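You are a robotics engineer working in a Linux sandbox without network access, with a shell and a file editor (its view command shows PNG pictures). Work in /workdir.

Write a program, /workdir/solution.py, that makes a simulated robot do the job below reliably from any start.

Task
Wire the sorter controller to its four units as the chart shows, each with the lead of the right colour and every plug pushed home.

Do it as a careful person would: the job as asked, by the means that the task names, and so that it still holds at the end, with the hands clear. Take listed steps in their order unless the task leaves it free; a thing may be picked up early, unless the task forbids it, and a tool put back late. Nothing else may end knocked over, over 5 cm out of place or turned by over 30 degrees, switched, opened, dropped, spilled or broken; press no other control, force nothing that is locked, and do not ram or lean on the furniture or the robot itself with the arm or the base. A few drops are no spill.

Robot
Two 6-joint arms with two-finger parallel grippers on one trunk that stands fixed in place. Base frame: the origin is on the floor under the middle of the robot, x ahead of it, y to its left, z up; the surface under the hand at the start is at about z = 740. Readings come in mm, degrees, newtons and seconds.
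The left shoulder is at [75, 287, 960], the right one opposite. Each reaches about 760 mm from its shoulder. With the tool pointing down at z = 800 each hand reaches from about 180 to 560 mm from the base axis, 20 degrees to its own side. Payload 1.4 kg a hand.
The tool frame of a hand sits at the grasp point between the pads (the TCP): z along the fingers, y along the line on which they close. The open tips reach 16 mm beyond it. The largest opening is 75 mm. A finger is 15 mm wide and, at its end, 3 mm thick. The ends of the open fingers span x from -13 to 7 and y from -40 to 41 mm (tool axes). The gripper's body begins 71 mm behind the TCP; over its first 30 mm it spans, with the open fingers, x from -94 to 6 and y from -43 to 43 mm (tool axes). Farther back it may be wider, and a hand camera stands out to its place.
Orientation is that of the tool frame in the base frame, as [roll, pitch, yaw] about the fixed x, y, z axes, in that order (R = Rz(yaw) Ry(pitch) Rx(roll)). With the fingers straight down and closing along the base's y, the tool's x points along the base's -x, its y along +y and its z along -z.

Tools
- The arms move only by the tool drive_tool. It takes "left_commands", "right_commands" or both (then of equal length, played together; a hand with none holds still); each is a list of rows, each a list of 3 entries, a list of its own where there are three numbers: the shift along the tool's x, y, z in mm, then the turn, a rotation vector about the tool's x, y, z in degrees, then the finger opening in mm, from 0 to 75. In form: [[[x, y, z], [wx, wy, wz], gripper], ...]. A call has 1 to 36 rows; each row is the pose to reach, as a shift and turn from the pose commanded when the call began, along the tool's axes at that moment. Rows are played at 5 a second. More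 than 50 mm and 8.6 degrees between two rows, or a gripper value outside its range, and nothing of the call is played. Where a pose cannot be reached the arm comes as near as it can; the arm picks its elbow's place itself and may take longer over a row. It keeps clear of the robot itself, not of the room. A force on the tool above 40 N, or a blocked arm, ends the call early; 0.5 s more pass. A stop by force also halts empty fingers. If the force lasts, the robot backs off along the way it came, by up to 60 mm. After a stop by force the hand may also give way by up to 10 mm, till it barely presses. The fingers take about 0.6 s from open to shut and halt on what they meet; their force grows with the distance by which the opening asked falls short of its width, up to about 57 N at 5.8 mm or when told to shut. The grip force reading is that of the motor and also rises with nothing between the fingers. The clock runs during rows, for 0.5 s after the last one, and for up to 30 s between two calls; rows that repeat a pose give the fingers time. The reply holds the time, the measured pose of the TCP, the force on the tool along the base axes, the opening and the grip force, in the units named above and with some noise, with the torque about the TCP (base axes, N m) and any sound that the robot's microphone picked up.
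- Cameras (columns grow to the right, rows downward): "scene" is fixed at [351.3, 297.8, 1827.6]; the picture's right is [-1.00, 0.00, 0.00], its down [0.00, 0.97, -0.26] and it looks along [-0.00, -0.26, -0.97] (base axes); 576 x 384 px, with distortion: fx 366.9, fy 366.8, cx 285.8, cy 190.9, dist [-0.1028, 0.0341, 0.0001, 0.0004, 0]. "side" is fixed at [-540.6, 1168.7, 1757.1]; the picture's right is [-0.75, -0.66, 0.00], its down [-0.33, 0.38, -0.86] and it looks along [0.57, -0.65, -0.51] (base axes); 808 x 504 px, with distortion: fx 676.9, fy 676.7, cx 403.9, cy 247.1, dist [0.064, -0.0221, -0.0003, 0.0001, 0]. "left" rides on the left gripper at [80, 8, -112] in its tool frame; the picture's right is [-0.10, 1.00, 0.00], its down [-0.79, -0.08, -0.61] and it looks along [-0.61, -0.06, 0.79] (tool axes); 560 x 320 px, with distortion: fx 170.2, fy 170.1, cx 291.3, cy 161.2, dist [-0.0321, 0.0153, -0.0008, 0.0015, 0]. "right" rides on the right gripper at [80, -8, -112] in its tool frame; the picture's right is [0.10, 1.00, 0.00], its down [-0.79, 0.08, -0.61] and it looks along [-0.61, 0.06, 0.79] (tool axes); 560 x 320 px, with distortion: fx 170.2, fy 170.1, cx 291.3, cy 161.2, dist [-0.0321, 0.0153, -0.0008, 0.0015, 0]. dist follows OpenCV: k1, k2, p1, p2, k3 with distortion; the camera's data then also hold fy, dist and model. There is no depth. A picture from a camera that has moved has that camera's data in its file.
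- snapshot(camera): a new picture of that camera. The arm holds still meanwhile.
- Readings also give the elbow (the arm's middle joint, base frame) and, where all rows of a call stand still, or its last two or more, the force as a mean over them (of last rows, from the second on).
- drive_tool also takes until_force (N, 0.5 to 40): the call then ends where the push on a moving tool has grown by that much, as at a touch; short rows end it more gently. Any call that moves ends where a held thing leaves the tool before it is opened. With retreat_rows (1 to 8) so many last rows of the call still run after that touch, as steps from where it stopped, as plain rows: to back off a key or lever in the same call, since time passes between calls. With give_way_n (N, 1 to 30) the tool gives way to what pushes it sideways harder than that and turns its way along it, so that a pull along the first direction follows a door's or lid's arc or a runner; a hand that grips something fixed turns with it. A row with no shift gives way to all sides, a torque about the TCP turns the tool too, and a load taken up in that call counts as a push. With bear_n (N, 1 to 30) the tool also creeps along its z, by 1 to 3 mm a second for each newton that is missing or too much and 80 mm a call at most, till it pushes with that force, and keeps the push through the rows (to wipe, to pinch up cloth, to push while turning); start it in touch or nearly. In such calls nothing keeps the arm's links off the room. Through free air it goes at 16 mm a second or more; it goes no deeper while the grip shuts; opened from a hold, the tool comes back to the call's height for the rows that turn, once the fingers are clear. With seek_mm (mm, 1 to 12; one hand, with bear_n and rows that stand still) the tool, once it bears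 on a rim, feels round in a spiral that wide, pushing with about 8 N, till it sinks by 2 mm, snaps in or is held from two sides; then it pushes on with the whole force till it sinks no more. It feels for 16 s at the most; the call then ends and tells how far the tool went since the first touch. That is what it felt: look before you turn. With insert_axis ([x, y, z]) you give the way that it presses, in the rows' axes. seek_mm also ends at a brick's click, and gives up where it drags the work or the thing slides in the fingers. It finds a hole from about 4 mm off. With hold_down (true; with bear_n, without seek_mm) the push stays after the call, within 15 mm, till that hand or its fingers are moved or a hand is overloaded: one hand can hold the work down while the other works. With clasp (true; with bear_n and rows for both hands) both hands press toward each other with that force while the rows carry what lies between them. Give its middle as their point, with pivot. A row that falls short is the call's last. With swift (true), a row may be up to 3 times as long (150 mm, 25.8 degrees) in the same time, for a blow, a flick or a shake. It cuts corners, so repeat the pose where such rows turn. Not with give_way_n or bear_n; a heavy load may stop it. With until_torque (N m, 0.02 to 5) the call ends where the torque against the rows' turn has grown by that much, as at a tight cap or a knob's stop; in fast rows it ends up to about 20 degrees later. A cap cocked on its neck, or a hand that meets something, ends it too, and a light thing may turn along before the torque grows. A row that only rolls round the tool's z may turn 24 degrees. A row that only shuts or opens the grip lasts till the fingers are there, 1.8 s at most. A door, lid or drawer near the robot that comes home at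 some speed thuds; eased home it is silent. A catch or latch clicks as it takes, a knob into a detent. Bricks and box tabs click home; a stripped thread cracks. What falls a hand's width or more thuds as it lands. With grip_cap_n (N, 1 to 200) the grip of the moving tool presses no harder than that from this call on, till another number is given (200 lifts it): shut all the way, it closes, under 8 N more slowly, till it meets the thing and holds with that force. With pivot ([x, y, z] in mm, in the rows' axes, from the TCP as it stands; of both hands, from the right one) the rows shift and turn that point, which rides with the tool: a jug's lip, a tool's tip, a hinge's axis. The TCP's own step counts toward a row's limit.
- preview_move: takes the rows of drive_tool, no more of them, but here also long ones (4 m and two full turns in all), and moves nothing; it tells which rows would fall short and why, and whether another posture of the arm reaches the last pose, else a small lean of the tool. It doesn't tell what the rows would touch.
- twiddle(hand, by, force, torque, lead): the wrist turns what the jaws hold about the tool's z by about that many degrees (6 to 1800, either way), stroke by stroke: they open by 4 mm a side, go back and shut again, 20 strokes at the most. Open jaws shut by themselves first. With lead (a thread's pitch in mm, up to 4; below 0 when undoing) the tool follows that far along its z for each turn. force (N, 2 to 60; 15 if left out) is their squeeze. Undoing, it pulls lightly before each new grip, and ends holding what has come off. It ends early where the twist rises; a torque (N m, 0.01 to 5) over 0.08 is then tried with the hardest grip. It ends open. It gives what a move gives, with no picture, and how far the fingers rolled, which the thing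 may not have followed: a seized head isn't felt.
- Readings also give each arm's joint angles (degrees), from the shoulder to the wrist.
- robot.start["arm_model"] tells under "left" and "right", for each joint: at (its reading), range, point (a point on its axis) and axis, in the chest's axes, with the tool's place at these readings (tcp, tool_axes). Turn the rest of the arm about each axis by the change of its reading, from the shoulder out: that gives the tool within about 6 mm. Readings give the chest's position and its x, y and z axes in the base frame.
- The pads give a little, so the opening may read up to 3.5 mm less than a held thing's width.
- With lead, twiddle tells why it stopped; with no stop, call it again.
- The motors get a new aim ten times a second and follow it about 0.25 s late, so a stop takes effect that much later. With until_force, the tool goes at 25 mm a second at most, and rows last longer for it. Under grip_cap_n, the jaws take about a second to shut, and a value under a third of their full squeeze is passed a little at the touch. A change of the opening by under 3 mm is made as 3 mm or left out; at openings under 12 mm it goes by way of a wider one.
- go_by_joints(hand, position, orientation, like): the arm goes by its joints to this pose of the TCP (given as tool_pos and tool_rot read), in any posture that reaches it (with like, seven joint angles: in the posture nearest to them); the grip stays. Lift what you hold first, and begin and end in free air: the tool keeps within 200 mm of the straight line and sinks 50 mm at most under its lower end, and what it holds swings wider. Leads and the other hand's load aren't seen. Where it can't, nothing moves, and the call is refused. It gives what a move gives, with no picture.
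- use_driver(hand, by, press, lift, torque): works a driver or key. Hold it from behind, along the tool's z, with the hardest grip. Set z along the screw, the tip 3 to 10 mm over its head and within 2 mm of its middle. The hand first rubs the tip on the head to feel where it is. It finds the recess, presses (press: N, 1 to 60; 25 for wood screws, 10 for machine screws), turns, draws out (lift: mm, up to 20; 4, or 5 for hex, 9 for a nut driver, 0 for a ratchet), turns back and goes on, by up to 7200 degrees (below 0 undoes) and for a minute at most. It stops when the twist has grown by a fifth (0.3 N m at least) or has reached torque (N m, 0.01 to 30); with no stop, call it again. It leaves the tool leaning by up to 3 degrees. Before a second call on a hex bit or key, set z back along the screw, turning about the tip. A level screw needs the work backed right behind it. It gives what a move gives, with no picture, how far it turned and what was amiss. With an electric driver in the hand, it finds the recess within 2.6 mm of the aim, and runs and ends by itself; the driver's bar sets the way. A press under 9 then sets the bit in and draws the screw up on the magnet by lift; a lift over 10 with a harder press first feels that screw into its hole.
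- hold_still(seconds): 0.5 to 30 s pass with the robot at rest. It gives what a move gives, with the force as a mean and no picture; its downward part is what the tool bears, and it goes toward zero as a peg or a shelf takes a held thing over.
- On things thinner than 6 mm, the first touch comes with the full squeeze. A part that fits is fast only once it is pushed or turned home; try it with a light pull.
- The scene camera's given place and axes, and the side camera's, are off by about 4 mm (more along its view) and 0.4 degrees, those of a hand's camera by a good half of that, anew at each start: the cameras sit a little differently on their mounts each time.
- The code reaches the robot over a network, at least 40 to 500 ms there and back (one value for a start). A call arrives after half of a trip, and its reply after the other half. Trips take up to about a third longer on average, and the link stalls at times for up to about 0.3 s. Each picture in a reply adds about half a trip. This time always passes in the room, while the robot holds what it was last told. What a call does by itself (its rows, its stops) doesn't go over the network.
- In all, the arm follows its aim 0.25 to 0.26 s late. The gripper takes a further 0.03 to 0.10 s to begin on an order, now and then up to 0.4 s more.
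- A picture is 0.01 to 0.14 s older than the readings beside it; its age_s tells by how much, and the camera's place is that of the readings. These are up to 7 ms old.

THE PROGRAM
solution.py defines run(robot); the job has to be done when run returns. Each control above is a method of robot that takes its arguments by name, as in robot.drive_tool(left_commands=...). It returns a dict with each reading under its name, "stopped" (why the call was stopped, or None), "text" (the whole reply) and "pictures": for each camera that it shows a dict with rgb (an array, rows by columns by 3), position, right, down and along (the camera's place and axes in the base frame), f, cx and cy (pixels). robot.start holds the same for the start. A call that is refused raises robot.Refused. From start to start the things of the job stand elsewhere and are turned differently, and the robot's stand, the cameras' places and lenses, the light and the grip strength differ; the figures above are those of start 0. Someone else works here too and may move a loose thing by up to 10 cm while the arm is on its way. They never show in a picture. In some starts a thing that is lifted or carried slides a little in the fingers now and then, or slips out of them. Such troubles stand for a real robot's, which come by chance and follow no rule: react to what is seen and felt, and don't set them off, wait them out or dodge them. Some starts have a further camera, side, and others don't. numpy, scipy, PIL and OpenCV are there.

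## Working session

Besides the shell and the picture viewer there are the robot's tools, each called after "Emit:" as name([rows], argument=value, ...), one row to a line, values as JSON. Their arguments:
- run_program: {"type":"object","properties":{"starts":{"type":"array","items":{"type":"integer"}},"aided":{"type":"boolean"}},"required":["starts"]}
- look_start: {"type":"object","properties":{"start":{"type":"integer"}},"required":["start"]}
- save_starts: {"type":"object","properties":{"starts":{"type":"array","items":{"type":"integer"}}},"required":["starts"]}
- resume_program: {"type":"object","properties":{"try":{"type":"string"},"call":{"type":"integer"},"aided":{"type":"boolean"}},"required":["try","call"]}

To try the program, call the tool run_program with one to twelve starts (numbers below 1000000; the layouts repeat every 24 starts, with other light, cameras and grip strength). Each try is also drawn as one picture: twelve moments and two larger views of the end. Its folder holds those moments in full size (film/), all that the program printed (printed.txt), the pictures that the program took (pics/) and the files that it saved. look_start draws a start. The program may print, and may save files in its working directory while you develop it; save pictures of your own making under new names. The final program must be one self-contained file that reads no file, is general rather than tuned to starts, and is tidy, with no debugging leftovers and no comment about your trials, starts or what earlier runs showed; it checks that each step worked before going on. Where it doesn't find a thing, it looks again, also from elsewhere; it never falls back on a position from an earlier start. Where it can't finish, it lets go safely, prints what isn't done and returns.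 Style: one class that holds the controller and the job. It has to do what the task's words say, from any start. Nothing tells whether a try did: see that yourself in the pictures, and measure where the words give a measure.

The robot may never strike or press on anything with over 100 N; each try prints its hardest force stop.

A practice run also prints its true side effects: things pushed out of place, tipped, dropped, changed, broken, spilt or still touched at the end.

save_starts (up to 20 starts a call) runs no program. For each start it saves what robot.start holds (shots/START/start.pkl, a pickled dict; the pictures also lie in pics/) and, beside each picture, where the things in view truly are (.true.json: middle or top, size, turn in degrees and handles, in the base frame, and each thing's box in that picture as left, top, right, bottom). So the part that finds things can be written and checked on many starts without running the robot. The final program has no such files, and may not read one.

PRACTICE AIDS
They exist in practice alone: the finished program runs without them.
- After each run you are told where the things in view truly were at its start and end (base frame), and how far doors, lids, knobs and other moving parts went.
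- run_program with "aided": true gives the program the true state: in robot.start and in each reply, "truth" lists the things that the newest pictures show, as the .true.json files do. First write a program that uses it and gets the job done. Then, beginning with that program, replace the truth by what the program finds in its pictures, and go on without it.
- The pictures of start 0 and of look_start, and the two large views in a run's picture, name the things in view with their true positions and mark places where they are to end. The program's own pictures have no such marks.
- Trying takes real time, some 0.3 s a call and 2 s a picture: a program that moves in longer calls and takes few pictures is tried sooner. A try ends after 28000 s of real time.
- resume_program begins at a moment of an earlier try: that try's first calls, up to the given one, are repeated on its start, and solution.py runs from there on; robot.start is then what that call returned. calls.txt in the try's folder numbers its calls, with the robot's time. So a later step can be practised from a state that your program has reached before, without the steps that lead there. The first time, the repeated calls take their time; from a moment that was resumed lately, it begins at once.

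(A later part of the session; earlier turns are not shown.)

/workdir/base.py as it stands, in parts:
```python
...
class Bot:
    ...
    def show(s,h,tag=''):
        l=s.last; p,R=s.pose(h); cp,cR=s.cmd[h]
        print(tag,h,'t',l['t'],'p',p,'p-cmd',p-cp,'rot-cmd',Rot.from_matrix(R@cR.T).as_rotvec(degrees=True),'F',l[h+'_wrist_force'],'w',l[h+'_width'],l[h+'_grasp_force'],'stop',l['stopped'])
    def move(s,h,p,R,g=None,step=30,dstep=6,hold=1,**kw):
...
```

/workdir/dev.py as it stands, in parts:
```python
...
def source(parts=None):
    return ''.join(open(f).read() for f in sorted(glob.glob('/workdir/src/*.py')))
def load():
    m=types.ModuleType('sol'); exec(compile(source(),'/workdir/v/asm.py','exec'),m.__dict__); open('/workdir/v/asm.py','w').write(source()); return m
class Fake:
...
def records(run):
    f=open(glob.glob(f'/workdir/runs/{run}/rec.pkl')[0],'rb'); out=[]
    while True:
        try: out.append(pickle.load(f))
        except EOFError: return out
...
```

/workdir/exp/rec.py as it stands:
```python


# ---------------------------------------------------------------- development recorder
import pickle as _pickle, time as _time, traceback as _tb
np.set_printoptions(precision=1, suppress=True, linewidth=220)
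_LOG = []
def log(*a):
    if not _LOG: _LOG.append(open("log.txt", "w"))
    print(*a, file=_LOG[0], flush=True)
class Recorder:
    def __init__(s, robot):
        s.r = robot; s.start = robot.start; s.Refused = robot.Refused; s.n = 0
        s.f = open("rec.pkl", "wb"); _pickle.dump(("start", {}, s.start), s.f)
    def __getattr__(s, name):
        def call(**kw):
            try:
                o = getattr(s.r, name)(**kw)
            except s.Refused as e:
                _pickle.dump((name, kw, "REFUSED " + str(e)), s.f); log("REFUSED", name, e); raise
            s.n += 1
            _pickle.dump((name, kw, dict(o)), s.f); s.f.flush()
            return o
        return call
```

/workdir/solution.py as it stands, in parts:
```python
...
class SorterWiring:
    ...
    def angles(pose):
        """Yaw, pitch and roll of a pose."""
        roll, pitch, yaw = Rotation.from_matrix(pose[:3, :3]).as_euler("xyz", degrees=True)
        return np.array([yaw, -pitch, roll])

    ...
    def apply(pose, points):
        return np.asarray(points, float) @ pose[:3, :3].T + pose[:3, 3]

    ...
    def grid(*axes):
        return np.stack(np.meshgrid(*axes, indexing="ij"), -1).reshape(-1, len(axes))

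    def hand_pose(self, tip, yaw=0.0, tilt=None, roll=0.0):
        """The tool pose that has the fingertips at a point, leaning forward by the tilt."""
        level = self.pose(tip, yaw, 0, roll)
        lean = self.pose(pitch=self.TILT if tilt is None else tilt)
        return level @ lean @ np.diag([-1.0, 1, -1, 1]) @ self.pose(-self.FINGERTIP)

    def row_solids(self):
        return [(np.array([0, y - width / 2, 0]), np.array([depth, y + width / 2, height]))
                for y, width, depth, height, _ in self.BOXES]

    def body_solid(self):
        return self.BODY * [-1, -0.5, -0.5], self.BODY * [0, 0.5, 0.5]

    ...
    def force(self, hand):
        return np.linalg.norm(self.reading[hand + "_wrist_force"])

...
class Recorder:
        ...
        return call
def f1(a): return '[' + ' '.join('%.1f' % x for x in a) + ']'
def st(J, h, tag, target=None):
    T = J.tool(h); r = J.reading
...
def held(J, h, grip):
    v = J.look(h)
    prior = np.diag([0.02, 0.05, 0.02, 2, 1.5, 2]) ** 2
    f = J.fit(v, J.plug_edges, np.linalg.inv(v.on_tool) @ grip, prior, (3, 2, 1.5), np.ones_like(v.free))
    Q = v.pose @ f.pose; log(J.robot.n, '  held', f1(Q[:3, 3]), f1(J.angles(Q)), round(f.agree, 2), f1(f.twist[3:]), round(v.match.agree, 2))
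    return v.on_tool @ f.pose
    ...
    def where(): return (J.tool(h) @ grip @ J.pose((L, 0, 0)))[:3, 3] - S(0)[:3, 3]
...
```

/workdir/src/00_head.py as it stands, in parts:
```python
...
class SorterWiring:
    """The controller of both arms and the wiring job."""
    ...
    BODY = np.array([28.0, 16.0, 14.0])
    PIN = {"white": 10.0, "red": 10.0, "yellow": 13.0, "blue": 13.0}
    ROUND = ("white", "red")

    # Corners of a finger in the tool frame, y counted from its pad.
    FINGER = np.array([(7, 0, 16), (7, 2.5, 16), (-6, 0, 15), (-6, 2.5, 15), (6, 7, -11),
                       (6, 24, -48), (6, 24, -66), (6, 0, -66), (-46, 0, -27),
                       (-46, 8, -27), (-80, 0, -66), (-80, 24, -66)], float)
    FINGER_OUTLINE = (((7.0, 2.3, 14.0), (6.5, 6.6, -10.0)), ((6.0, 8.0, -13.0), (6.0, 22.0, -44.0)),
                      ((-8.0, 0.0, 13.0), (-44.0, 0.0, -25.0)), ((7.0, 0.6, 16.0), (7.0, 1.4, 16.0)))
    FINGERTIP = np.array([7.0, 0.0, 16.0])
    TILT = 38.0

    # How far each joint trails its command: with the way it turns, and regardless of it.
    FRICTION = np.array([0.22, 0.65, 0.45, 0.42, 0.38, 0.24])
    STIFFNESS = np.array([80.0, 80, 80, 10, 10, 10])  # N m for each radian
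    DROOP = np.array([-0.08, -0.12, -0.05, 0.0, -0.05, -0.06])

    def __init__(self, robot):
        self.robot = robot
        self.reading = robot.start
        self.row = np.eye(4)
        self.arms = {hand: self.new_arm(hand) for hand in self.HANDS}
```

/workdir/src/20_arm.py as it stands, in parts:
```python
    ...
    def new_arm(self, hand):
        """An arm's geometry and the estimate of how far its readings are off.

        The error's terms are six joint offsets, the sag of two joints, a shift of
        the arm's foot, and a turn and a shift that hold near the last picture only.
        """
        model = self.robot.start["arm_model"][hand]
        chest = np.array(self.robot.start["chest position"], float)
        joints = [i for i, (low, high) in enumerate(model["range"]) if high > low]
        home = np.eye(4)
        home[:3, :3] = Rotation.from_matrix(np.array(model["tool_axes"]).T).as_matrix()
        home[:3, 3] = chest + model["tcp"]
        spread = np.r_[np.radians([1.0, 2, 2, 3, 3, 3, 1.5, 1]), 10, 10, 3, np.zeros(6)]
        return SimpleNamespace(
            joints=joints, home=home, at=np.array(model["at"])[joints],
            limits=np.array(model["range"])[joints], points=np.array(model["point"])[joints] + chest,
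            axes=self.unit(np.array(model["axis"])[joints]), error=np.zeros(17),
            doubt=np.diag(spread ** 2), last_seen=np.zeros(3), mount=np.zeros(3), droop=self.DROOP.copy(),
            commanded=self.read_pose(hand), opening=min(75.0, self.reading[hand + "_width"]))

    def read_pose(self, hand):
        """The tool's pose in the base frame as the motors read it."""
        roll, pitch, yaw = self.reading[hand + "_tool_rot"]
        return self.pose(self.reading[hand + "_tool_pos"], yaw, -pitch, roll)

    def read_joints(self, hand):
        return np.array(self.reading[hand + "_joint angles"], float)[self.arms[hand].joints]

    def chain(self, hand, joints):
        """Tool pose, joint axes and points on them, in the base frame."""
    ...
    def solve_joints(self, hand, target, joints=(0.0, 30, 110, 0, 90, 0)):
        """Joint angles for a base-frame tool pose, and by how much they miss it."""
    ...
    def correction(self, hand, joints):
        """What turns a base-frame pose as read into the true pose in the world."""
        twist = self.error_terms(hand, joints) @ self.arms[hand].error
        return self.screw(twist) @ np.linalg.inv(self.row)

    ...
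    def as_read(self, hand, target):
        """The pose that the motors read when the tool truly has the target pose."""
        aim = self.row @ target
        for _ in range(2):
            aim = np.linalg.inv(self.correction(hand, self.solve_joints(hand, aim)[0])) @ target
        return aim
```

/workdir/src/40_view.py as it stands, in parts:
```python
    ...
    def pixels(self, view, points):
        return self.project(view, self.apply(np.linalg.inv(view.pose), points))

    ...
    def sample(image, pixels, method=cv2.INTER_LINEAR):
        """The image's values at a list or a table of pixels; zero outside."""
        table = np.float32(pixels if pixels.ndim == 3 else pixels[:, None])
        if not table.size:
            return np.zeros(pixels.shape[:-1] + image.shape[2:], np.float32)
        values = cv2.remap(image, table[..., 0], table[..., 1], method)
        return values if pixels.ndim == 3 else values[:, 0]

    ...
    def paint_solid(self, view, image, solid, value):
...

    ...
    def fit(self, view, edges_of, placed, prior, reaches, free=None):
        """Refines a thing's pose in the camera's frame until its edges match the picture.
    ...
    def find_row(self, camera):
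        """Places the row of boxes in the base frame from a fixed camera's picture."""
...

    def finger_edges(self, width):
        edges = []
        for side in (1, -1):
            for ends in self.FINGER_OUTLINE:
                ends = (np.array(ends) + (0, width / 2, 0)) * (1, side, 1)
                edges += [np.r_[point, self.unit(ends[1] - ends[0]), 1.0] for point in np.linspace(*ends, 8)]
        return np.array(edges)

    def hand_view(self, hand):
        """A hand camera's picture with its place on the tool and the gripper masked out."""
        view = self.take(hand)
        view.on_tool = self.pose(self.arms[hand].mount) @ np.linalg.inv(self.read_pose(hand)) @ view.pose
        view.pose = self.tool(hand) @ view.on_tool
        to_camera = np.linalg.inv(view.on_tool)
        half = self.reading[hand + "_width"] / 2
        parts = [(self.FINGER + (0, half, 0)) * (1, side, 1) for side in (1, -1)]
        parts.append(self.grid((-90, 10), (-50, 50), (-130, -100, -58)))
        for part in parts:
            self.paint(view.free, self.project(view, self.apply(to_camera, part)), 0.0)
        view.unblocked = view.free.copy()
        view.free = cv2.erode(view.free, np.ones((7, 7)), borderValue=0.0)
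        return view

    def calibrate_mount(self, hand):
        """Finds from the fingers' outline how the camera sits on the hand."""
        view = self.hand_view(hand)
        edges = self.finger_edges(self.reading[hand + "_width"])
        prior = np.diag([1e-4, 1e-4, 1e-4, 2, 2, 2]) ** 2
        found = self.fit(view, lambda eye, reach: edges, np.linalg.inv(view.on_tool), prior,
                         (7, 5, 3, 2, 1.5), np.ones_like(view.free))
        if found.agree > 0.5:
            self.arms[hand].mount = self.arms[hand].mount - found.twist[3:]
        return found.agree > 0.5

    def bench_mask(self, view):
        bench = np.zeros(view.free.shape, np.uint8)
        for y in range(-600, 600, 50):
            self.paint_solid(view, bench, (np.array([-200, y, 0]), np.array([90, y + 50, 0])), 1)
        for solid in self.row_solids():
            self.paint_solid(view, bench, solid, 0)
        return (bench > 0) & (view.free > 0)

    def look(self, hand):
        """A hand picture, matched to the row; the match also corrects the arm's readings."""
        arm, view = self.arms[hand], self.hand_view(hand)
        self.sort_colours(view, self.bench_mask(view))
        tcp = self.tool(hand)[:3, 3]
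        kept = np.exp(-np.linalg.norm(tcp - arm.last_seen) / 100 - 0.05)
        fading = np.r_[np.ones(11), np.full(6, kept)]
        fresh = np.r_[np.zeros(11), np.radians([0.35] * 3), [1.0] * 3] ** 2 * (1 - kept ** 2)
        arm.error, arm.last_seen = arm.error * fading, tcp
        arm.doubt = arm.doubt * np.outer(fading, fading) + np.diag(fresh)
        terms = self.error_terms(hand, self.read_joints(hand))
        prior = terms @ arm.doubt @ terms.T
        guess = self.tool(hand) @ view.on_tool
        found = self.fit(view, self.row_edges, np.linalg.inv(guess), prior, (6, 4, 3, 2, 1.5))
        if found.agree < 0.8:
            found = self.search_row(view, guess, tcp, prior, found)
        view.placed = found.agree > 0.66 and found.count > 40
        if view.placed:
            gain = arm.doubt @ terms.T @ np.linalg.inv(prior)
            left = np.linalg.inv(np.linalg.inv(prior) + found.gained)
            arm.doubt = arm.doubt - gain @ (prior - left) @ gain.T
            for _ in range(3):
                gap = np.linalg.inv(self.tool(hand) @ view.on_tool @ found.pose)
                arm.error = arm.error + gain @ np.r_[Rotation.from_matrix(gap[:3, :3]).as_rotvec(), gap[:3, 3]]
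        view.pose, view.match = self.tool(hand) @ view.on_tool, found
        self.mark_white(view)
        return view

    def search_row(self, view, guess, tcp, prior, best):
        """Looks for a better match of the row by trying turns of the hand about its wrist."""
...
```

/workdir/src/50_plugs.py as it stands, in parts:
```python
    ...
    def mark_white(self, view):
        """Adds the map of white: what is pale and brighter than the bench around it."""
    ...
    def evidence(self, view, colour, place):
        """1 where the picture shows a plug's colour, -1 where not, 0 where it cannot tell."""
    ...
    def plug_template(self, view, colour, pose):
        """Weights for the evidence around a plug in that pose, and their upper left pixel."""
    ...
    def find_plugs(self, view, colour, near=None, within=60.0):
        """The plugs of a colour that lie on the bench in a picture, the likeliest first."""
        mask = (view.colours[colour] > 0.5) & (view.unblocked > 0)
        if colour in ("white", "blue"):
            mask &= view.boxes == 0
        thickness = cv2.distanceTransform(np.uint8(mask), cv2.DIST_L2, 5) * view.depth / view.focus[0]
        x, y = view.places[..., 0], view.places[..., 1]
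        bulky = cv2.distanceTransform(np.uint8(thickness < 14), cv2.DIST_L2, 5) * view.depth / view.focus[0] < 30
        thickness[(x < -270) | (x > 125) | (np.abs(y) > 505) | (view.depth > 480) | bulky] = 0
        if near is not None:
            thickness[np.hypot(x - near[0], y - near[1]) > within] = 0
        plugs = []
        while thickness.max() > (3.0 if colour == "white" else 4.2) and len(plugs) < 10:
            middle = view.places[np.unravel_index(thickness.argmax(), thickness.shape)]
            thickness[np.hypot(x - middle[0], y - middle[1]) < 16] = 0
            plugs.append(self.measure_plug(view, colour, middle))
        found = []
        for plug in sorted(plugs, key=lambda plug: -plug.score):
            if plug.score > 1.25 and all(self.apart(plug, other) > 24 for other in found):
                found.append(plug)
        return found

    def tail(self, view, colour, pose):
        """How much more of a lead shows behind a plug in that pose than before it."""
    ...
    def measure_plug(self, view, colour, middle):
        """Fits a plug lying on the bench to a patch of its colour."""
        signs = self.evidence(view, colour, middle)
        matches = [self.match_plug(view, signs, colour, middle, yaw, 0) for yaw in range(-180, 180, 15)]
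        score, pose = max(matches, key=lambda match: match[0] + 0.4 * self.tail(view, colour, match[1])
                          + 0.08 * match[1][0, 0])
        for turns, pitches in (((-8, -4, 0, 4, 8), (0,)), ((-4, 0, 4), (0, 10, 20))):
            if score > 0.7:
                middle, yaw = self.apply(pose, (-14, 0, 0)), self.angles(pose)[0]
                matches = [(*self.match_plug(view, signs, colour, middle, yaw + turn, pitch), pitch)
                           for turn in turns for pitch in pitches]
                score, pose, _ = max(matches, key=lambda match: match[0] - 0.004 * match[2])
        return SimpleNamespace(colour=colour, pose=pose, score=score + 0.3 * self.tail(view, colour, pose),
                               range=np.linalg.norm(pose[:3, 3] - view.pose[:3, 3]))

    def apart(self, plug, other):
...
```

```bash
cd /workdir && cat > src/30_motion.py <<'E'
    # ------------------------------------------------------------------ motion

    @staticmethod
    def line(start, end, step):
        """Poses in even steps after the start, up to and with the end."""
        shift = end[:3, 3] - start[:3, 3]
        turn = Rotation.from_matrix(start[:3, :3].T @ end[:3, :3]).as_rotvec(degrees=True)
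        count = int(max(1, np.ceil(np.linalg.norm(shift) / step),
                        np.ceil(np.linalg.norm(turn) / min(8.0, step / 6 + 1.5))))
        poses = np.tile(start, (count, 1, 1))
        shares = np.arange(1, count + 1)[:, None] / count
        poses[:, :3, :3] = start[:3, :3] @ Rotation.from_rotvec(shares * turn, degrees=True).as_matrix()
        poses[:, :3, 3] += shares * shift
        return list(poses)

    def play(self, hand, poses, **options):
        """Drives through base-frame poses; tells whether nothing stopped the arm."""
        arm = self.arms[hand]
        for first in range(0, len(poses), 36):
            part = poses[first:first + 36]
            steps = [np.linalg.inv(arm.commanded) @ pose for pose in part]
            rows = [[step[:3, 3].tolist(), Rotation.from_matrix(step[:3, :3]).as_rotvec(degrees=True).tolist(),
                     float(arm.opening)] for step in steps]
            self.reading = self.robot.drive_tool(**{hand + "_commands": rows}, **options)
            self.snapped |= "snap" in str(self.reading.get("heard"))
            arm.commanded, arm.parked = part[-1], False
            if self.reading.get("heard"): log(self.robot.n, "   heard", self.reading["heard"])  # dbg
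            if self.reading["stopped"]:
                log(self.robot.n, "   STOP", self.reading["stopped"])  # dbg
                arm.commanded, arm.adrift = self.read_pose(hand), True
                return False
        return True

    def resync(self, hand):
        """After a stop the commanded pose is known only roughly; this sets it anew, in free air."""
        arm, pose = self.arms[hand], self.read_pose(hand)
        try:
            self.reading = self.robot.go_by_joints(
                hand=hand, position=list(self.reading[hand + "_tool_pos"]),
                orientation=list(self.reading[hand + "_tool_rot"]), like=list(self.reading[hand + "_joint angles"]))
        except self.robot.Refused:
            pass
        arm.commanded, arm.adrift = pose, False

    def follow(self, hand, path, forces=None, point=(0, 0, 0), **options):
        """Drives along base-frame poses, pushing at a point of the tool with a force for each.

        The joints are soft and have friction, so each is commanded ahead by what it
        trails and by what it gives under the force.
        """
        arm = self.arms[hand]
        joints = self.solve_joints(hand, self.read_pose(hand), self.read_joints(hand))[0]
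        slack = self.solve_joints(hand, arm.commanded, joints)[0] - joints - self.DROOP
        slack = np.clip(slack, -1.3 * self.FRICTION, 1.3 * self.FRICTION)
        commands = [arm.commanded]
        for pose, force in zip(path, np.zeros((len(path), 3)) if forces is None else forces):
            before, joints = joints, self.solve_joints(hand, pose, joints)[0]
            way = np.sign(joints - before)
            wanted = way * np.maximum(way * slack, 0.8 * self.FRICTION)
            slack += (wanted - slack) * np.clip(np.abs(joints - before) / 0.1, 0, 1)
            tool, axes, points = self.chain(hand, joints)
            give = np.degrees(np.cross(axes, self.apply(tool, point) - points) @ force / 1000 / self.STIFFNESS)
            command = self.chain(hand, joints + slack + self.DROOP + give)[0] @ np.linalg.inv(tool) @ pose
            commands += self.line(commands[-1], command, 48.0)
        return self.play(hand, commands[1:], **options)

    def move(self, hand, *targets, step=25.0, **options):
        """Takes the tool through world poses along straight lines."""
        path = [self.read_pose(hand)]
        for target in targets:
            path += self.line(path[-1], self.as_read(hand, target), step)
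        return self.follow(hand, path[1:] + path[-1:], **options)

    def press(self, hand, poses, pushes, point):
        """Goes through world poses near by, pushing toward the boxes with so many newtons in each."""
        to_base = np.linalg.inv(self.correction(hand, self.read_joints(hand)))
        return self.follow(hand, to_base @ np.array(poses), np.outer(pushes, to_base[:3, 0]), point)

    def set_fingers(self, hand, opening, **options):
        arm = self.arms[hand]
        arm.opening = opening
        self.play(hand, [arm.commanded] * 3, **options)
        return self.reading[hand + "_width"]

    def tip(self, hand):
        return self.apply(self.tool(hand), self.FINGERTIP)

    def way_up(self, hand):
        """The poses, if any, that take a low hand back from the boxes and up to where it is free."""
        x, _, z = self.tip(hand)
        if z > self.FREE_HEIGHT - 15:
            return []
        return [self.pose((np.clip(-50 - x, -20, 0), 0, self.FREE_HEIGHT - z)) @ self.tool(hand)]

    def park(self, hand):
        if not self.arms[hand].parked:
            place = (340, 470 if hand == "left" else -470, self.BENCH_Z + 210)
            self.move(hand, *self.way_up(hand), np.linalg.inv(self.row) @ self.hand_pose(place, 0, 20), step=42)
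            self.arms[hand].parked = True

    def travel(self, hand, target, opening):
        """Takes the empty hand to a pose in free air, with the other one out of the way."""
        self.park(self.HANDS[1 - self.HANDS.index(hand)])
        if self.way_up(hand):
            self.move(hand, *self.way_up(hand))
        if self.arms[hand].adrift:
            self.resync(hand)
        self.arms[hand].opening = opening
        return self.move(hand, target, step=40)

E
cat > src/60_plan.py <<'E'
    # ------------------------------------------------------------------ planning

    def socket_pose(self, socket, x=0.0, y=0.0, z=0.0):
        return self.pose((x, self.SOCKETS[socket] + y, self.SOCKET_Z + z))

    def colour_of(self, socket):
        return next(colour for colour, sockets in self.CHART.items() if socket in sockets)

    def empty_sockets(self, colour):
        return [socket for socket in self.CHART[colour] if socket not in self.seated]

    def hand_points(self, opening):
        """Points on the fingers, the gripper's body and the camera, in the tool frame."""
        shares = np.linspace(0, 0.5, 5)[:, None, None, None]
        finger = (self.FINGER[:, None] * shares + self.FINGER * (1 - shares)).reshape(-1, 3) + (0, opening / 2, 0)
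        blocks = [self.grid(*np.linspace(low, high, 7).T) for low, high in self.HAND_BLOCKS]
        return np.vstack([finger, finger * (1, -1, 1), *blocks])

    @staticmethod
    def distance(points, solids):
        """How near the points come to any of the solids; below zero if inside."""
        return min(np.maximum(low - points, points - high).max(1).min() for low, high in solids)

    def clearance(self, pose, opening):
        """How far the hand keeps from the boxes, the seated plugs and the other things on the bench."""
        seated = [((-50, self.SOCKETS[socket] - 8, 30), (0, self.SOCKETS[socket] + 8, 45)) for socket in self.seated]
        return self.distance(self.apply(pose, self.hand_points(opening)), [*self.row_solids(), *seated, *self.KEEP_OUT])

    def neighbours(self, plug):
        return [other for plugs in self.loose.values() for other in plugs if other is not plug]

    def elbow_room(self, pose, opening, plug):
        """How far the hand keeps from the loose plugs but this one."""
        points = self.apply(pose, self.hand_points(opening))
        solids = [self.body_solid(), ((-42, -4, -7), (12, 4, 4))]
        return min([50.0] + [self.distance(self.apply(np.linalg.inv(other.pose), points), solids)
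                             for other in self.neighbours(plug)])

    def ease(self, hand, pose):
        """How easily a hand takes a pose; below zero if it is out of reach."""
        joints, miss = self.solve_joints(hand, self.as_read(hand, pose))
        limits = self.arms[hand].limits
        if miss > 1 or np.minimum(joints - limits[:, 0], limits[:, 1] - joints).min() < 5:
            return -50.0
        return min(joints[2] - 35, 3 * (157 - joints[2]))

    def best_hand(self, *poses):
        """The hand that takes all the poses most easily, and how easily; the one at work is preferred."""
        eases = {hand: min(self.ease(hand, pose) for pose in poses) for hand in self.HANDS}
        hand = max(eases, key=lambda hand: eases[hand] + 12 * (eases[hand] > 12 and not self.arms[hand].parked))
        return hand, eases[hand]

    def grasp_pose(self, plug, back=0.0, up=0.0, aside=0.0):
        """The tool's pose at the grip on a plug, or so far back and up from it."""
        yaw, pitch, _ = self.angles(plug)
        x, y, z = self.apply(plug, self.GRIP)
        tip = self.apply(self.pose((x, y, max(z, 1.5)), yaw), (-back, aside, up))
        return self.hand_pose(tip, yaw, self.TILT + np.clip(pitch, 0, 5))

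    def plan_grasp(self, plug):
        """An opening and a sideways shift with which the fingers can come down on a plug, or None."""
        plans = []
        for opening, aside in ((34, 0), (30, 0), (30, 2), (30, -2), (26, 0), (26, 2), (26, -2)):
            poses = [self.grasp_pose(plug.pose, back, up, aside) for back, up in ((0, 0), *self.APPROACH)]
            if min(self.clearance(pose, opening) for pose in poses) > 4:
                room = min(self.elbow_room(poses[0], opening, plug), opening / 2 - 8 - abs(aside))
                plans.append((room, opening, aside))
        return max(plans)[1:] if plans and max(plans)[0] > 1.5 else None

    def free_spot(self, plug, socket, hand):
        """A clear place on the bench for a plug, if possible where a hand can take it to its socket."""
        def cost(spot):
            x, y = spot
            crowd = sum(max(0, 60 - np.hypot((x - other.pose[0, 3]) / 2, y - other.pose[1, 3]))
                        for other in self.neighbours(plug))
            crowd += sum(max(0, 45 - abs(y - self.SOCKETS[other])) for other in self.seated)
            return 4 * crowd + abs(x + 65) + 0.5 * abs(y - self.SOCKETS[socket]) + 0.3 * abs(y - plug.pose[1, 3])

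        spots = sorted(self.grid((-50, -65, -85, -105), self.SOCKETS[socket] + np.arange(-200, 201, 15.0)), key=cost)
        spots = [self.pose((x, y, 7)) for x, y in spots if abs(y) < 440]
        seat = self.grasp_pose(self.socket_pose(socket))
        for spot in spots:
            grasp = self.grasp_pose(spot)
            if self.ease(hand, grasp) > 0 and self.best_hand(grasp, seat)[1] > 0:
                return spot
        return spots[0]

    def plug_for(self, socket):
        """The loose plug that belongs in a socket, as it was last seen, or None."""
        colour = self.colour_of(socket)
        plugs, (inner, outer) = self.loose[colour], self.CHART[colour]
        side = np.sign(self.SOCKETS[outer])
        plugs = sorted(plugs, key=lambda plug: side * plug.pose[1, 3])
        if len(plugs) == 1 and len(self.empty_sockets(colour)) == 2:
            return plugs[0] if (side * plugs[0].pose[1, 3] > 230) == (socket == outer) else None
        return plugs[0 if socket == inner else -1] if plugs else None

    def urgency(self, socket):
        """The crowded middle is cleared first, and no lead is laid over a loose plug if it can be helped."""
        inner, outer = self.CHART[self.colour_of(socket)]
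        plug, side = self.plug_for(socket), np.sign(self.SOCKETS[outer]) * (1 if socket == inner else -1)
        urgency = 3.0 * (socket == inner) - 2.0 * self.failures[socket] - 2.5 * (plug is None)
        lead = np.array([(-20, 0), (-60, 0), (-90, 12), (-115, 35), (-135, 70), (-150, 110)]) * (1, side)
        lead[:, 1] += self.SOCKETS[socket]
        for other in self.neighbours(plug):
            gap = np.linalg.norm(lead - self.apply(other.pose, (-14, 0, 0))[:2], axis=1).min()
            urgency -= np.clip((60 - gap) / 35, 0, 1) * (other.colour != self.colour_of(socket))
        if plug is not None:
            urgency += np.clip((-plug.pose[0, 3] - 120) / 15, 0, 3.5)
        return urgency

E
cat > src/70_find.py <<'E'
    # ------------------------------------------------------------------ searching

    def view_pose(self, x, y):
        """A pose from which the hand's camera has a good view of a place on the bench."""
        return self.hand_pose((np.clip(x - 85, -175, -45), np.clip(y, -430, 430), self.FREE_HEIGHT),
                              0, np.interp(x, (-170, -70), (18, 30)))

    def view_from(self, pose, hand=None):
        """Looks from a pose and notes the plugs that lie in view."""
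        hand = hand or self.best_hand(pose)[0]
        self.travel(hand, pose, 75.0)
        view = self.look(hand)
        for colour in self.CHART:
            wanted = len(self.empty_sockets(colour))
            fresh = self.find_plugs(view, colour) if wanted else []
            known = [plug for plug in self.loose[colour] if all(self.apart(plug, other) > 110 for other in fresh)]
            for plug in known:
                plug.score -= 0.25 if self.in_plain_view(view, plug) else 0.0
            self.loose[colour] = sorted((plug for plug in fresh + known if plug.score > 1.25),
                                        key=lambda plug: -plug.score)[:wanted]
        log(self.robot.n, "view", hand, f1(self.tip(hand)), "%.2f" % view.match.agree, *["%s%s%.1f(%d,%d,%d,%d)" % (c[0], "*" * (p.view is view), p.score, *p.pose[:2, 3], *self.angles(p.pose)[:2]) for c in self.CHART for p in self.loose[c]])  # dbg
        return view

    def in_plain_view(self, view, plug):
        middle = self.apply(plug.pose, [(-14, 0, 0)])
        return (np.linalg.norm(middle - view.pose[:3, 3]) < 350
                and self.sample(view.free * (view.boxes == 0), self.pixels(view, middle))[0] > 0.9)

    def locate(self, socket):
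        """The plug for a socket, just seen from near by; it is searched for if it is not where it was."""
        plug, seat = self.plug_for(socket), self.grasp_pose(self.socket_pose(socket))
        expected = plug.pose[:2, 3] if plug else (-40, 1.3 * self.SOCKETS[socket])
        places = sorted(self.SEARCH, key=lambda place: np.hypot(*np.subtract(place, expected)))[:8]
        visited = None
        while True:
            if plug is not None and visited is not plug:
                pose = self.view_pose(*plug.pose[:2, 3])
                hand, ease = self.best_hand(pose, self.grasp_pose(plug.pose), seat)
                view, visited = self.view_from(pose, hand if ease > 0 else None), plug
                plug = self.plug_for(socket)
                if plug is not None and plug.view is view:
                    return plug
            elif places:
                self.view_from(self.view_pose(*places.pop(0)))
                plug = self.plug_for(socket)
            else:
                return None

    def refine(self, view, pose):
        """A lying plug's pose after a fit of its edges, and how well they agree."""
        prior = np.diag([0.03, 0.03, 0.07, 2, 2, 0.5]) ** 2
        found = self.fit(view, self.plug_edges, np.linalg.inv(view.pose) @ pose, prior, (3, 2, 1.5))
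        return view.pose @ found.pose, found.agree

    def follow_plug(self, view, plug):
        """Updates a plug's pose from a close picture; tells whether it still seems to lie there."""
        seen = [other for other in self.find_plugs(view, plug.colour, plug.pose[:2, 3], 45) if other.score > 1.45]
        fits = [self.refine(view, other.pose) for other in [plug] + seen[:1]]
        pose, agree = max(fits, key=lambda fit: fit[1])
        log(self.robot.n, "   follow", "%.2f" % view.match.agree, *[f1(p[:3, 3]) + f1(self.angles(p)) + "%.2f" % a for p, a in fits], *["%.2f" % o.score for o in seen])  # dbg
        if agree > 0.68:
            plug.pose = pose
        elif seen and self.apart(seen[0], plug) > 6:
            plug.pose = seen[0].pose
        return bool(seen) or agree > (0.3 if plug.colour == "white" else 0.6)

    def trace(self, plug):
        """The course of a plug's lead in the picture that showed it: x, y, heading and how well it shows."""
        view, step = plug.view, 6.0
        signs = np.where((view.unblocked > 0) & (view.boxes == 0), view.colours[plug.colour], 0.25)
        signs = cv2.GaussianBlur(np.float32(signs), (0, 0), 0.7)
        starts = self.grid(np.arange(-6, 7, 2.0), np.radians(np.arange(-20, 21, 10.0)))
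        places = self.apply(plug.pose, [(-40, aside, 0) for aside in starts[:, 0]])[:, :2]
        paths = np.c_[places, np.radians(self.angles(plug.pose)[0]) + starts[:, 1], np.zeros(len(starts))][:, None]
        scores, bends = np.zeros(len(paths)), np.radians([-18, -9, -3, 3, 9, 18])
        for number in range(26):
            paths, scores = np.repeat(paths, len(bends), 0), (scores[:, None] - 2 * bends ** 2).ravel()
            heading = paths[:, -1, 2] + np.resize(bends, len(paths))
            places = paths[:, -1, :2] - step * np.c_[np.cos(heading), np.sin(heading)]
            shown = self.sample(signs, self.pixels(view, np.c_[places, np.full(len(places), max(2.5, 6.0 - number))]))
            paths = np.concatenate([paths, np.c_[places, heading, shown][:, None]], axis=1)
            order = np.argsort(-(scores + shown))
            distinct = np.unique(np.round(paths[order, -1, :3] / (1.5, 1.5, 0.15)), axis=0, return_index=True)[1]
            kept = order[np.sort(distinct)[:80]]
            paths, scores = paths[kept], (scores + shown)[kept]
        course = paths[0, 1:]
        course[:, 2] = np.degrees(np.convolve(np.pad(course[:, 2], 1, "edge"), np.ones(3) / 3, "valid"))
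        return course

E
cat > src/80_job.py <<'E'
    # ------------------------------------------------------------------ handling plugs

    def holds_plug(self, hand):
        return 11.0 < self.reading[hand + "_width"] < 17.5

    def let_go(self, hand, opening=28.0):
        """Opens the fingers and draws the hand back and up."""
        self.set_fingers(hand, opening, grip_cap_n=200)
        self.move(hand, self.pose((-4, 0, 22)) @ self.tool(hand), *self.way_up(hand), step=16)

    def pick(self, hand, plug, opening, aside):
        """Takes a plug from the bench; gives its pose in the tool frame, or None."""
        self.park(self.HANDS[1 - self.HANDS.index(hand)])
        if self.arms[hand].parked:
            self.view_from(self.view_pose(*plug.pose[:2, 3]), hand)
        self.arms[hand].opening = opening
        plug.pose = max((self.refine(plug.view, plug.pose), (plug.pose, 0.7)), key=lambda fit: fit[1])[0]
        over = [self.grasp_pose(plug.pose, 25, 85, aside)]
        for (back, up), step in zip(self.APPROACH, (24, 8)):
            self.move(hand, *over, self.grasp_pose(plug.pose, back, up, aside), step=step)
            over = []
            if not self.follow_plug(self.look(hand), plug) or not self.plan_grasp(plug):
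                return None
        target = self.grasp_pose(plug.pose, aside=aside)
        for _ in range(3):
            self.move(hand, target, step=6)
            self.look(hand)
            miss = self.apply(np.linalg.inv(plug.pose), self.tip(hand)) - self.GRIP
            log(self.robot.n, "   miss", f1(miss), self.reading[hand + "_wrist_force"])  # dbg
            if -4 < miss[0] < 3 and abs(miss[1]) < 6 and miss[2] < 2.5:
                break
        if miss[2] > 5:
            return None
        self.set_fingers(hand, 0.0, grip_cap_n=200)
        log(self.robot.n, "   shut", self.reading[hand + "_width"], self.reading[hand + "_grasp_force"])  # dbg
        if not self.holds_plug(hand):
            self.let_go(hand, opening)
            return None
        view = self.look(hand)
        grip = np.linalg.inv(self.tool(hand)) @ plug.pose
        middle = self.apply(grip, (-19, 0, 0)) * (1, 0, 1)
        lean = self.pose(middle) @ np.diag([-1.0, 1, -1, 1]) @ self.pose(pitch=np.degrees(np.arctan2(-grip[2, 0], -grip[0, 0])))
        return self.measure_grip(view, lean @ self.pose((19, 0, 0)))

    def measure_grip(self, view, grip):
        """Where the held plug sits in the tool frame, given where it is believed to sit."""
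        prior = np.diag([0.01, 0.04, 0.01, 1.0, 1.2, 1.2]) ** 2
        fits = [self.fit(view, self.plug_edges, np.linalg.inv(view.on_tool) @ grip @ self.pose((0, y, 0)),
                         prior, (2.5, 2, 1.5), np.ones_like(view.free)) for y in (0, -2.2, 2.2)]
        found = max(fits, key=lambda fit: fit.agree + 0.05 * (fit is fits[0]))
        D = np.linalg.inv(grip) @ view.on_tool @ found.pose; log(self.robot.n, "   grip", f1(D[:3, 3]), f1(self.angles(D)), "%.2f" % found.agree, "tip", f1(self.apply(np.linalg.inv(view.on_tool @ found.pose), self.FINGERTIP)), "row %.2f" % view.match.agree); self.robot.note("grip", view.pose @ found.pose)  # dbg
        return view.on_tool @ found.pose if found.agree > 0.55 else grip

    def carry(self, hand, grip, place):
        """Takes the held plug over the others to a pose; tells whether it is still held."""
        plug, to_tool = self.tool(hand) @ grip, np.linalg.inv(grip)
        x, y = plug[:2, 3]
        height = self.CARRY_HEIGHT if abs(y - place[1, 3]) > 25 or self.seated else place[2, 3] + 5
        back = min(x - 12, -50) if x > -140 else x
        lifted = self.pose((back - x, 0, max(0, 30 - plug[2, 3]))) @ plug
        over = self.pose((min(place[0, 3], -55), place[1, 3], height))
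        stations = [lifted, self.pose((0, 0, height - lifted[2, 3])) @ lifted, over, place]
        self.move(hand, *[station @ to_tool for station in stations], step=18)
        return self.holds_plug(hand)

    def put_down(self, hand, grip, plug, socket):
        """Lays the held plug on a clear place, to be taken afresh."""
        spot = self.free_spot(plug, socket, hand)
        log(self.robot.n, "put down", f1(spot[:3, 3]))  # dbg
        if self.carry(hand, grip, self.pose((0, 0, 12)) @ spot):
            self.move(hand, self.pose((0, 0, 1)) @ spot @ np.linalg.inv(grip), step=6)
        plug.pose = spot
        self.let_go(hand, 34.0)

    def haul(self, plug, socket):
        """Draws a plug that the fingers cannot get at to a clear place by its lead."""
        others = sum(plug.view.colours[colour] for colour in self.CHART if colour != plug.colour)
        others = np.float32(others * (plug.view.boxes == 0))
        course, options = self.trace(plug), []
        shown = np.convolve(course[:, 3], np.ones(5) / 5, "same")
        for number, (x, y, heading, _) in enumerate(course):
            around = self.apply(self.pose((x, y, 3), heading), self.grid((-8, 0, 8), np.arange(-20, 21, 4.0), [0]))
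            cost = 6 * number + 900 * self.sample(others, self.pixels(plug.view, around)).mean() + 100 * (1 - shown[number])
            if number > 2 and shown[number] > 0.35 and x > -205:
                options += [(cost + abs(skew) + abs(roll), number, self.hand_pose((x, y, 0), heading + skew, 25, roll))
                            for skew in (0, -20, 20, -35, 35) for roll in (0, -15, 15)]
        for _, number, pose in sorted(options, key=lambda option: option[0]):
            above = self.pose((0, 0, 30)) @ pose
            if min(self.clearance(pose, 30), self.clearance(above, 30), self.elbow_room(pose, 30, None) + 2) > 5:
                hand, ease = self.best_hand(pose)
                if ease > 0:
                    log(self.robot.n, "haul", hand, number, f1(course[number]), f1(self.angles(pose)))  # dbg
                    return self.pull(hand, pose, plug, 46 + 6 * number, self.free_spot(plug, socket, hand))
        log(self.robot.n, "no haul", f1(shown))  # dbg

    def pull(self, hand, pose, plug, length, spot):
        """Pinches a lead with the hand in that pose, so far behind its plug, and draws the plug to a spot."""
        if self.arms[hand].parked:
            self.view_from(self.view_pose(*plug.pose[:2, 3]), hand)
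        self.travel(hand, self.pose((0, 0, self.FREE_HEIGHT)) @ pose, 30.0)
        for up, step in ((25, 16), (-2, 6)):
            self.move(hand, self.pose((0, 0, up)) @ pose, step=step)
            self.look(hand)
        if self.tip(hand)[2] > 0.5:
            self.move(hand, self.pose((0, 0, -4)) @ pose, step=6)
        width = self.set_fingers(hand, 0.0, grip_cap_n=20)
        log(self.robot.n, "   pinch", width, f1(self.tip(hand)))  # dbg
        if 0.8 < width < 7:
            end = self.hand_pose((max(spot[0, 3] - length, -230), spot[1, 3], 8), 0, 25)
            self.move(hand, self.pose((-15, 0, 10)) @ pose, end, step=12)
            plug.pose = spot
        self.let_go(hand, 30.0)

    # ------------------------------------------------------------------ plugging in

    def pin_place(self, hand, pin, socket):
        """Where the pin's end is, from the middle of the socket's mouth."""
        return (np.linalg.inv(self.socket_pose(socket)) @ self.tool(hand) @ pin)[:3, 3]

    def press_pin(self, hand, pin, socket, places, pushes):
        poses = [self.socket_pose(socket, *place) @ np.linalg.inv(pin) for place in places]
        return self.press(hand, poses, pushes, pin[:3, 3])

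    def feel_for_socket(self, hand, pin, socket, height, side):
        """Rubs the pin to and fro over the box's face toward a height; tells whether the socket caught it."""
        x, y, z = self.pin_place(hand, pin, socket)
        sweep = side * np.r_[8 * np.sin(np.arange(1, 18) * np.pi / 4), 11, 13, 13]
        heights = np.interp(np.arange(len(sweep)), (1, 14), (z, height))
        self.press_pin(hand, pin, socket, np.c_[np.full(len(sweep), x), sweep, heights], np.full(len(sweep), 2.5))
        log(self.robot.n, "   feel", height, f1((x, y, z)), f1(self.pin_place(hand, pin, socket)))  # dbg
        return abs(self.pin_place(hand, pin, socket)[1]) < 3.8

    def push_home(self, hand, pin, socket):
        """Pushes the caught pin in, harder each time; tells whether it went in at all."""
        start = self.pin_place(hand, pin, socket)
        for peak in (22, 26, 30):
            place = self.pin_place(hand, pin, socket)
            pushes = np.array([0.15, 0.45, 0.75, 1, 1, 0.65, 0.3, 0.1]) * peak
            places = place + np.outer((0, 1, 2, 4, 4, 4, 4, 4), (1, 0, 0))
            went_on = self.press_pin(hand, pin, socket, places, pushes)
            advance = self.pin_place(hand, pin, socket)[0] - start[0]
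            log(self.robot.n, "   push", peak, f1(self.pin_place(hand, pin, socket)), self.snapped)  # dbg
            if self.snapped or not went_on or advance < 1.8:
                break
        return self.snapped or advance >= 1.8

    def insert(self, hand, grip, socket):
        """Plugs the held plug in and lets go; gives up, still holding it, if the socket is not found."""
        length = self.PIN[self.colour_of(socket)]
        for attempt in range(2):
            grip = self.measure_grip(self.look(hand), grip)
            pin = grip @ self.pose((length, 0, 0))
            if not self.holds_plug(hand) or self.clearance(self.socket_pose(socket) @ np.linalg.inv(grip), 15) < 0:
                return False
            self.move(hand, self.socket_pose(socket, -7) @ np.linalg.inv(pin), step=7)
            trim = (self.pin_place(hand, pin, socket) - (-7, 0, 0)) * 0.6
            self.look(hand)
            self.snapped = False
            self.move(hand, self.socket_pose(socket, *(-trim + (1, 0, 0))) @ np.linalg.inv(pin), step=2.5)
            log(self.robot.n, "   trim", f1(trim))  # dbg
            for number, height in enumerate((0, 2.5, -2.5, 5, -5)):
                if self.feel_for_socket(hand, pin, socket, height, (-1) ** number) and self.push_home(hand, pin, socket):
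                    self.press_pin(hand, pin, socket, [self.pin_place(hand, pin, socket)] * 2, (0, 0))
                    self.let_go(hand)
                    return True
                if not self.holds_plug(hand) or self.arms[hand].adrift:
                    break
            self.move(hand, self.socket_pose(socket, *self.STAND_OFF) @ np.linalg.inv(grip), step=7)
            if self.arms[hand].adrift:
                self.resync(hand)
        return False

    def seat(self, view, socket):
        """How far a socket's plug stands out in a picture, or None if there is no plug in it."""
        colour = self.colour_of(socket)
        signs, scores = self.evidence(view, colour, (-1,)), []
        gaps = np.arange(-2, 14, 1.0)
        for gap in gaps:
            template, corner = self.plug_template(view, colour, self.socket_pose(socket, -gap))
            window = np.indices(template.shape)[::-1].transpose(1, 2, 0) + corner
            scores.append(np.sum(self.sample(signs, window, cv2.INTER_NEAREST) * template))
        log(self.robot.n, "   seat", socket, gaps[np.argmax(scores)], "%.2f" % max(scores), "row %.2f" % view.match.agree)  # dbg
        return gaps[np.argmax(scores)] if max(scores) > 0.6 else None

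    def connect(self, socket):
        """One try at getting the right plug into a socket; tells whether it went home."""
        log(self.robot.n, "== connect", socket, self.reading["t"])  # dbg
        plug = self.locate(socket)
        if plug is None:
            return False
        plan, grasp = self.plan_grasp(plug), self.grasp_pose(plug.pose)
        hand, ease = self.best_hand(grasp, self.grasp_pose(self.socket_pose(socket)))
        if ease < 0:
            hand = self.best_hand(grasp)[0]
        if plan is None or self.ease(hand, grasp) < 0 or self.misses[socket] >= 2:
            self.misses[socket] = 0
            self.haul(plug, socket)
            return False
        log(self.robot.n, "pick", hand, plan, round(ease))  # dbg
        grip = self.pick(hand, plug, *plan)
        if grip is None:
            self.misses[socket] += 1
            return False
        if ease >= 0 and self.carry(hand, grip, self.socket_pose(socket, *self.STAND_OFF)) and self.insert(hand, grip, socket):
            self.travel(hand, self.hand_pose((-45, self.SOCKETS[socket], self.FREE_HEIGHT), 0, 10), 75.0)
            gap = self.seat(self.look(hand), socket)
            if self.snapped:
                self.loose[plug.colour] = [other for other in self.loose[plug.colour] if self.apart(plug, other) > 60]
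                return True
        elif self.holds_plug(hand):
            self.put_down(hand, grip, plug, socket)
        else:
            self.let_go(hand)
        return False

    # ------------------------------------------------------------------ the job

    def wire(self):
        self.row = self.find_row("scene")[0]
        for hand, side in zip(self.HANDS, (1, -1)):
            for y in (370, 100):
                self.view_from(self.view_pose(-90, side * y), hand)
        while True:
            open_sockets = [socket for socket in self.SOCKETS if socket not in self.seated and self.failures[socket] < 4]
            if not open_sockets:
                break
            socket = max(open_sockets, key=self.urgency)
            if self.connect(socket):
                self.seated.append(socket)
            else:
                self.failures[socket] += 1
        for hand in self.HANDS:
            self.park(hand)
        log("END", self.reading["t"], "missing", [socket for socket in self.SOCKETS if socket not in self.seated], self.failures)  # dbg
E
python3 - <<'E'
s=open('/workdir/src/00_head.py').read()
s=s.replace('''    TILT = 38.0
''','''    HAND_BLOCKS = (((-94, -43, -101), (6, 43, -71)), ((-60, -45, -200), (35, 45, -101)),
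                   ((40, -32, -136), (102, 32, -90)))
    TILT = 38.0
    GRIP = np.array([-21.0, 0.0, -5.5])  # of the fingertips, in a plug's frame
    APPROACH = ((18, 42), (6, 18))  # back and up from there
    STAND_OFF = (-42, 0, -7)  # of a plug before its socket
    CARRY_HEIGHT = 66.0
    FREE_HEIGHT = 112.0
    # The hand stays out of the bench behind the row and beyond its ends, where other things stand.
    KEEP_OUT = (((95, -380, 0), (400, 380, 400)), ((-150, 505, 0), (400, 900, 40)), ((-150, -900, 0), (400, -505, 70)))
    SEARCH = [(x, y) for x in (-150, 20) for y in (-400, -260, -128, 0, 128, 260, 400)]
''')
s=s.replace('''        self.arms = {hand: self.new_arm(hand) for hand in self.HANDS}
''','''        self.arms = {hand: self.new_arm(hand) for hand in self.HANDS}
        self.loose = {colour: [] for colour in self.CHART}
        self.seated = []
        self.failures = dict.fromkeys(self.SOCKETS, 0)
        self.misses = dict.fromkeys(self.SOCKETS, 0)
        self.snapped = False
''')
open('/workdir/src/00_head.py','w').write(s)
s=open('/workdir/src/20_arm.py').read()
s=s.replace("last_seen=np.zeros(3), mount=np.zeros(3), droop=self.DROOP.copy(),","last_seen=np.zeros(3), parked=False, adrift=False,")
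open('/workdir/src/20_arm.py','w').write(s)
s=open('/workdir/src/40_view.py').read()
a=s.index('    def finger_edges'); b=s.index('    def hand_view'); s=s[:a]+s[b:]
a=s.index('    def calibrate_mount'); b=s.index('    def bench_mask'); s=s[:a]+s[b:]
s=s.replace("self.pose(self.arms[hand].mount) @ np.linalg.inv(self.read_pose(hand))","np.linalg.inv(self.read_pose(hand))")
s=s.replace("if found.agree < 0.8:","if found.agree < 0.76 and found.count > 60:")
s=s.replace('''        self.mark_white(view)
        return view
''','''        self.mark_white(view)
        self.robot.note("look", (view.pose, self.tool(hand), found.agree, view.placed, list(self.seated)))  # dbg
        return view
''')
open('/workdir/src/40_view.py','w').write(s)
s=open('/workdir/src/00_head.py').read()
a=s.index('    FINGER_OUTLINE'); b=s.index('    FINGERTIP'); open('/workdir/src/00_head.py','w').write(s[:a]+s[b:])
s=open('/workdir/src/50_plugs.py').read()
s=s.replace('''        return SimpleNamespace(colour=colour, pose=pose, score=score + 0.3 * self.tail(view, colour, pose),
                               range=np.linalg.norm(pose[:3, 3] - view.pose[:3, 3]))''','''        return SimpleNamespace(colour=colour, pose=pose, score=score + 0.3 * self.tail(view, colour, pose), view=view)''')
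s=s.replace('''            mask &= view.boxes == 0
''','''            mask &= view.boxes == 0
        mask = np.uint8(mask)
        for socket in set(self.CHART[colour]) & set(self.seated):
            low, high = self.apply(self.socket_pose(socket), [(-46, -11, -10), (0, 11, 10)])
            self.paint_solid(view, mask, (low, high), 0)
''').replace("cv2.distanceTransform(np.uint8(mask),","cv2.distanceTransform(mask,")
open('/workdir/src/50_plugs.py','w').write(s)
s=open('/workdir/exp/rec.py').read()
s=s.replace('''    def __getattr__(s, name):''','''    def note(s, tag, value):
        if not hasattr(s, "g"): pass
        _pickle.dump((s.n, tag, value), s.g); s.g.flush()
    def __getattr__(s, name):''').replace('s.n = 0\n','s.n = 0; s.g = open("notes.pkl", "wb")\n').replace('        if not hasattr(s, "g"): pass\n','')
s+='''def f1(a): return '[' + ' '.join('%.1f' % x for x in a) + ']'
'''
open('/workdir/exp/rec.py','w').write(s)
E
cat > exp/job.py <<'E'
def run(robot):
    J = SorterWiring(Recorder(robot))
    try:
        J.wire()
    except Exception:
        log(_tb.format_exc()); raise
E
cat > mk.py <<'E'
"""build solution.py: no argument = final (debug lines stripped), else with the recorder and exp/ARG.py"""
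import sys, dev
s=dev.source()
if len(sys.argv)>1:
    s+=open('exp/rec.py').read()+open(f'exp/{sys.argv[1]}.py').read()
else:
    s=''.join(l for l in s.splitlines(True) if not l.rstrip().endswith('# dbg'))+open('exp/final.py').read()
compile(s,'solution.py','exec'); open('solution.py','w').write(s); print(len(s.splitlines()),'lines')
E
python3 mk.py job; python3 - <<'E'
import sys; sys.path.insert(0,'/workdir')
import dev, numpy as np
m=dev.load(); J=m.SorterWiring(dev.Fake(dev.records('012_start2')[0][2]))
for pitch in (0,10):
  P=J.pose((0,0,7),0,pitch); T=J.grasp_pose(P); grip=np.linalg.inv(T)@P
  middle = J.apply(grip, (-19, 0, 0)) * (1, 0, 1)
  lean = J.pose(middle) @ np.diag([-1.0, 1, -1, 1]) @ J.pose(pitch=np.degrees(np.arctan2(-grip[2, 0], -grip[0, 0])))
  print(grip,'\n',lean@J.pose((19,0,0)))
print(J.clearance(J.grasp_pose(J.socket_pose('A')),15),J.clearance(J.grasp_pose(J.socket_pose('A')),28), J.apply(J.grasp_pose(J.pose((0,0,7))),J.hand_points(30))[-343:,2].min())
E
```

```text
1184 lines
[[ -0.79   0.    -0.62 -12.93]
 [  0.     1.     0.     0.  ]
 [  0.62   0.    -0.79  24.59]
 [  0.     0.     0.     1.  ]] 
 [[ -0.79   0.    -0.62 -12.93]
 [  0.     1.     0.     0.  ]
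 [  0.62   0.    -0.79  24.59]
 [  0.     0.     0.     1.  ]]
[[ -0.84   0.    -0.54 -11.18]
 [  0.     1.     0.     0.  ]
 [  0.54   0.    -0.84  25.43]
 [  0.     0.     0.     1.  ]] 
 [[ -0.84   0.    -0.54 -11.18]
 [  0.     1.     0.     0.  ]
 [  0.54   0.    -0.84  25.43]
 [  0.     0.     0.     1.  ]]
7.1245355429948525 7.1245355429948525 26.541299726374987
```

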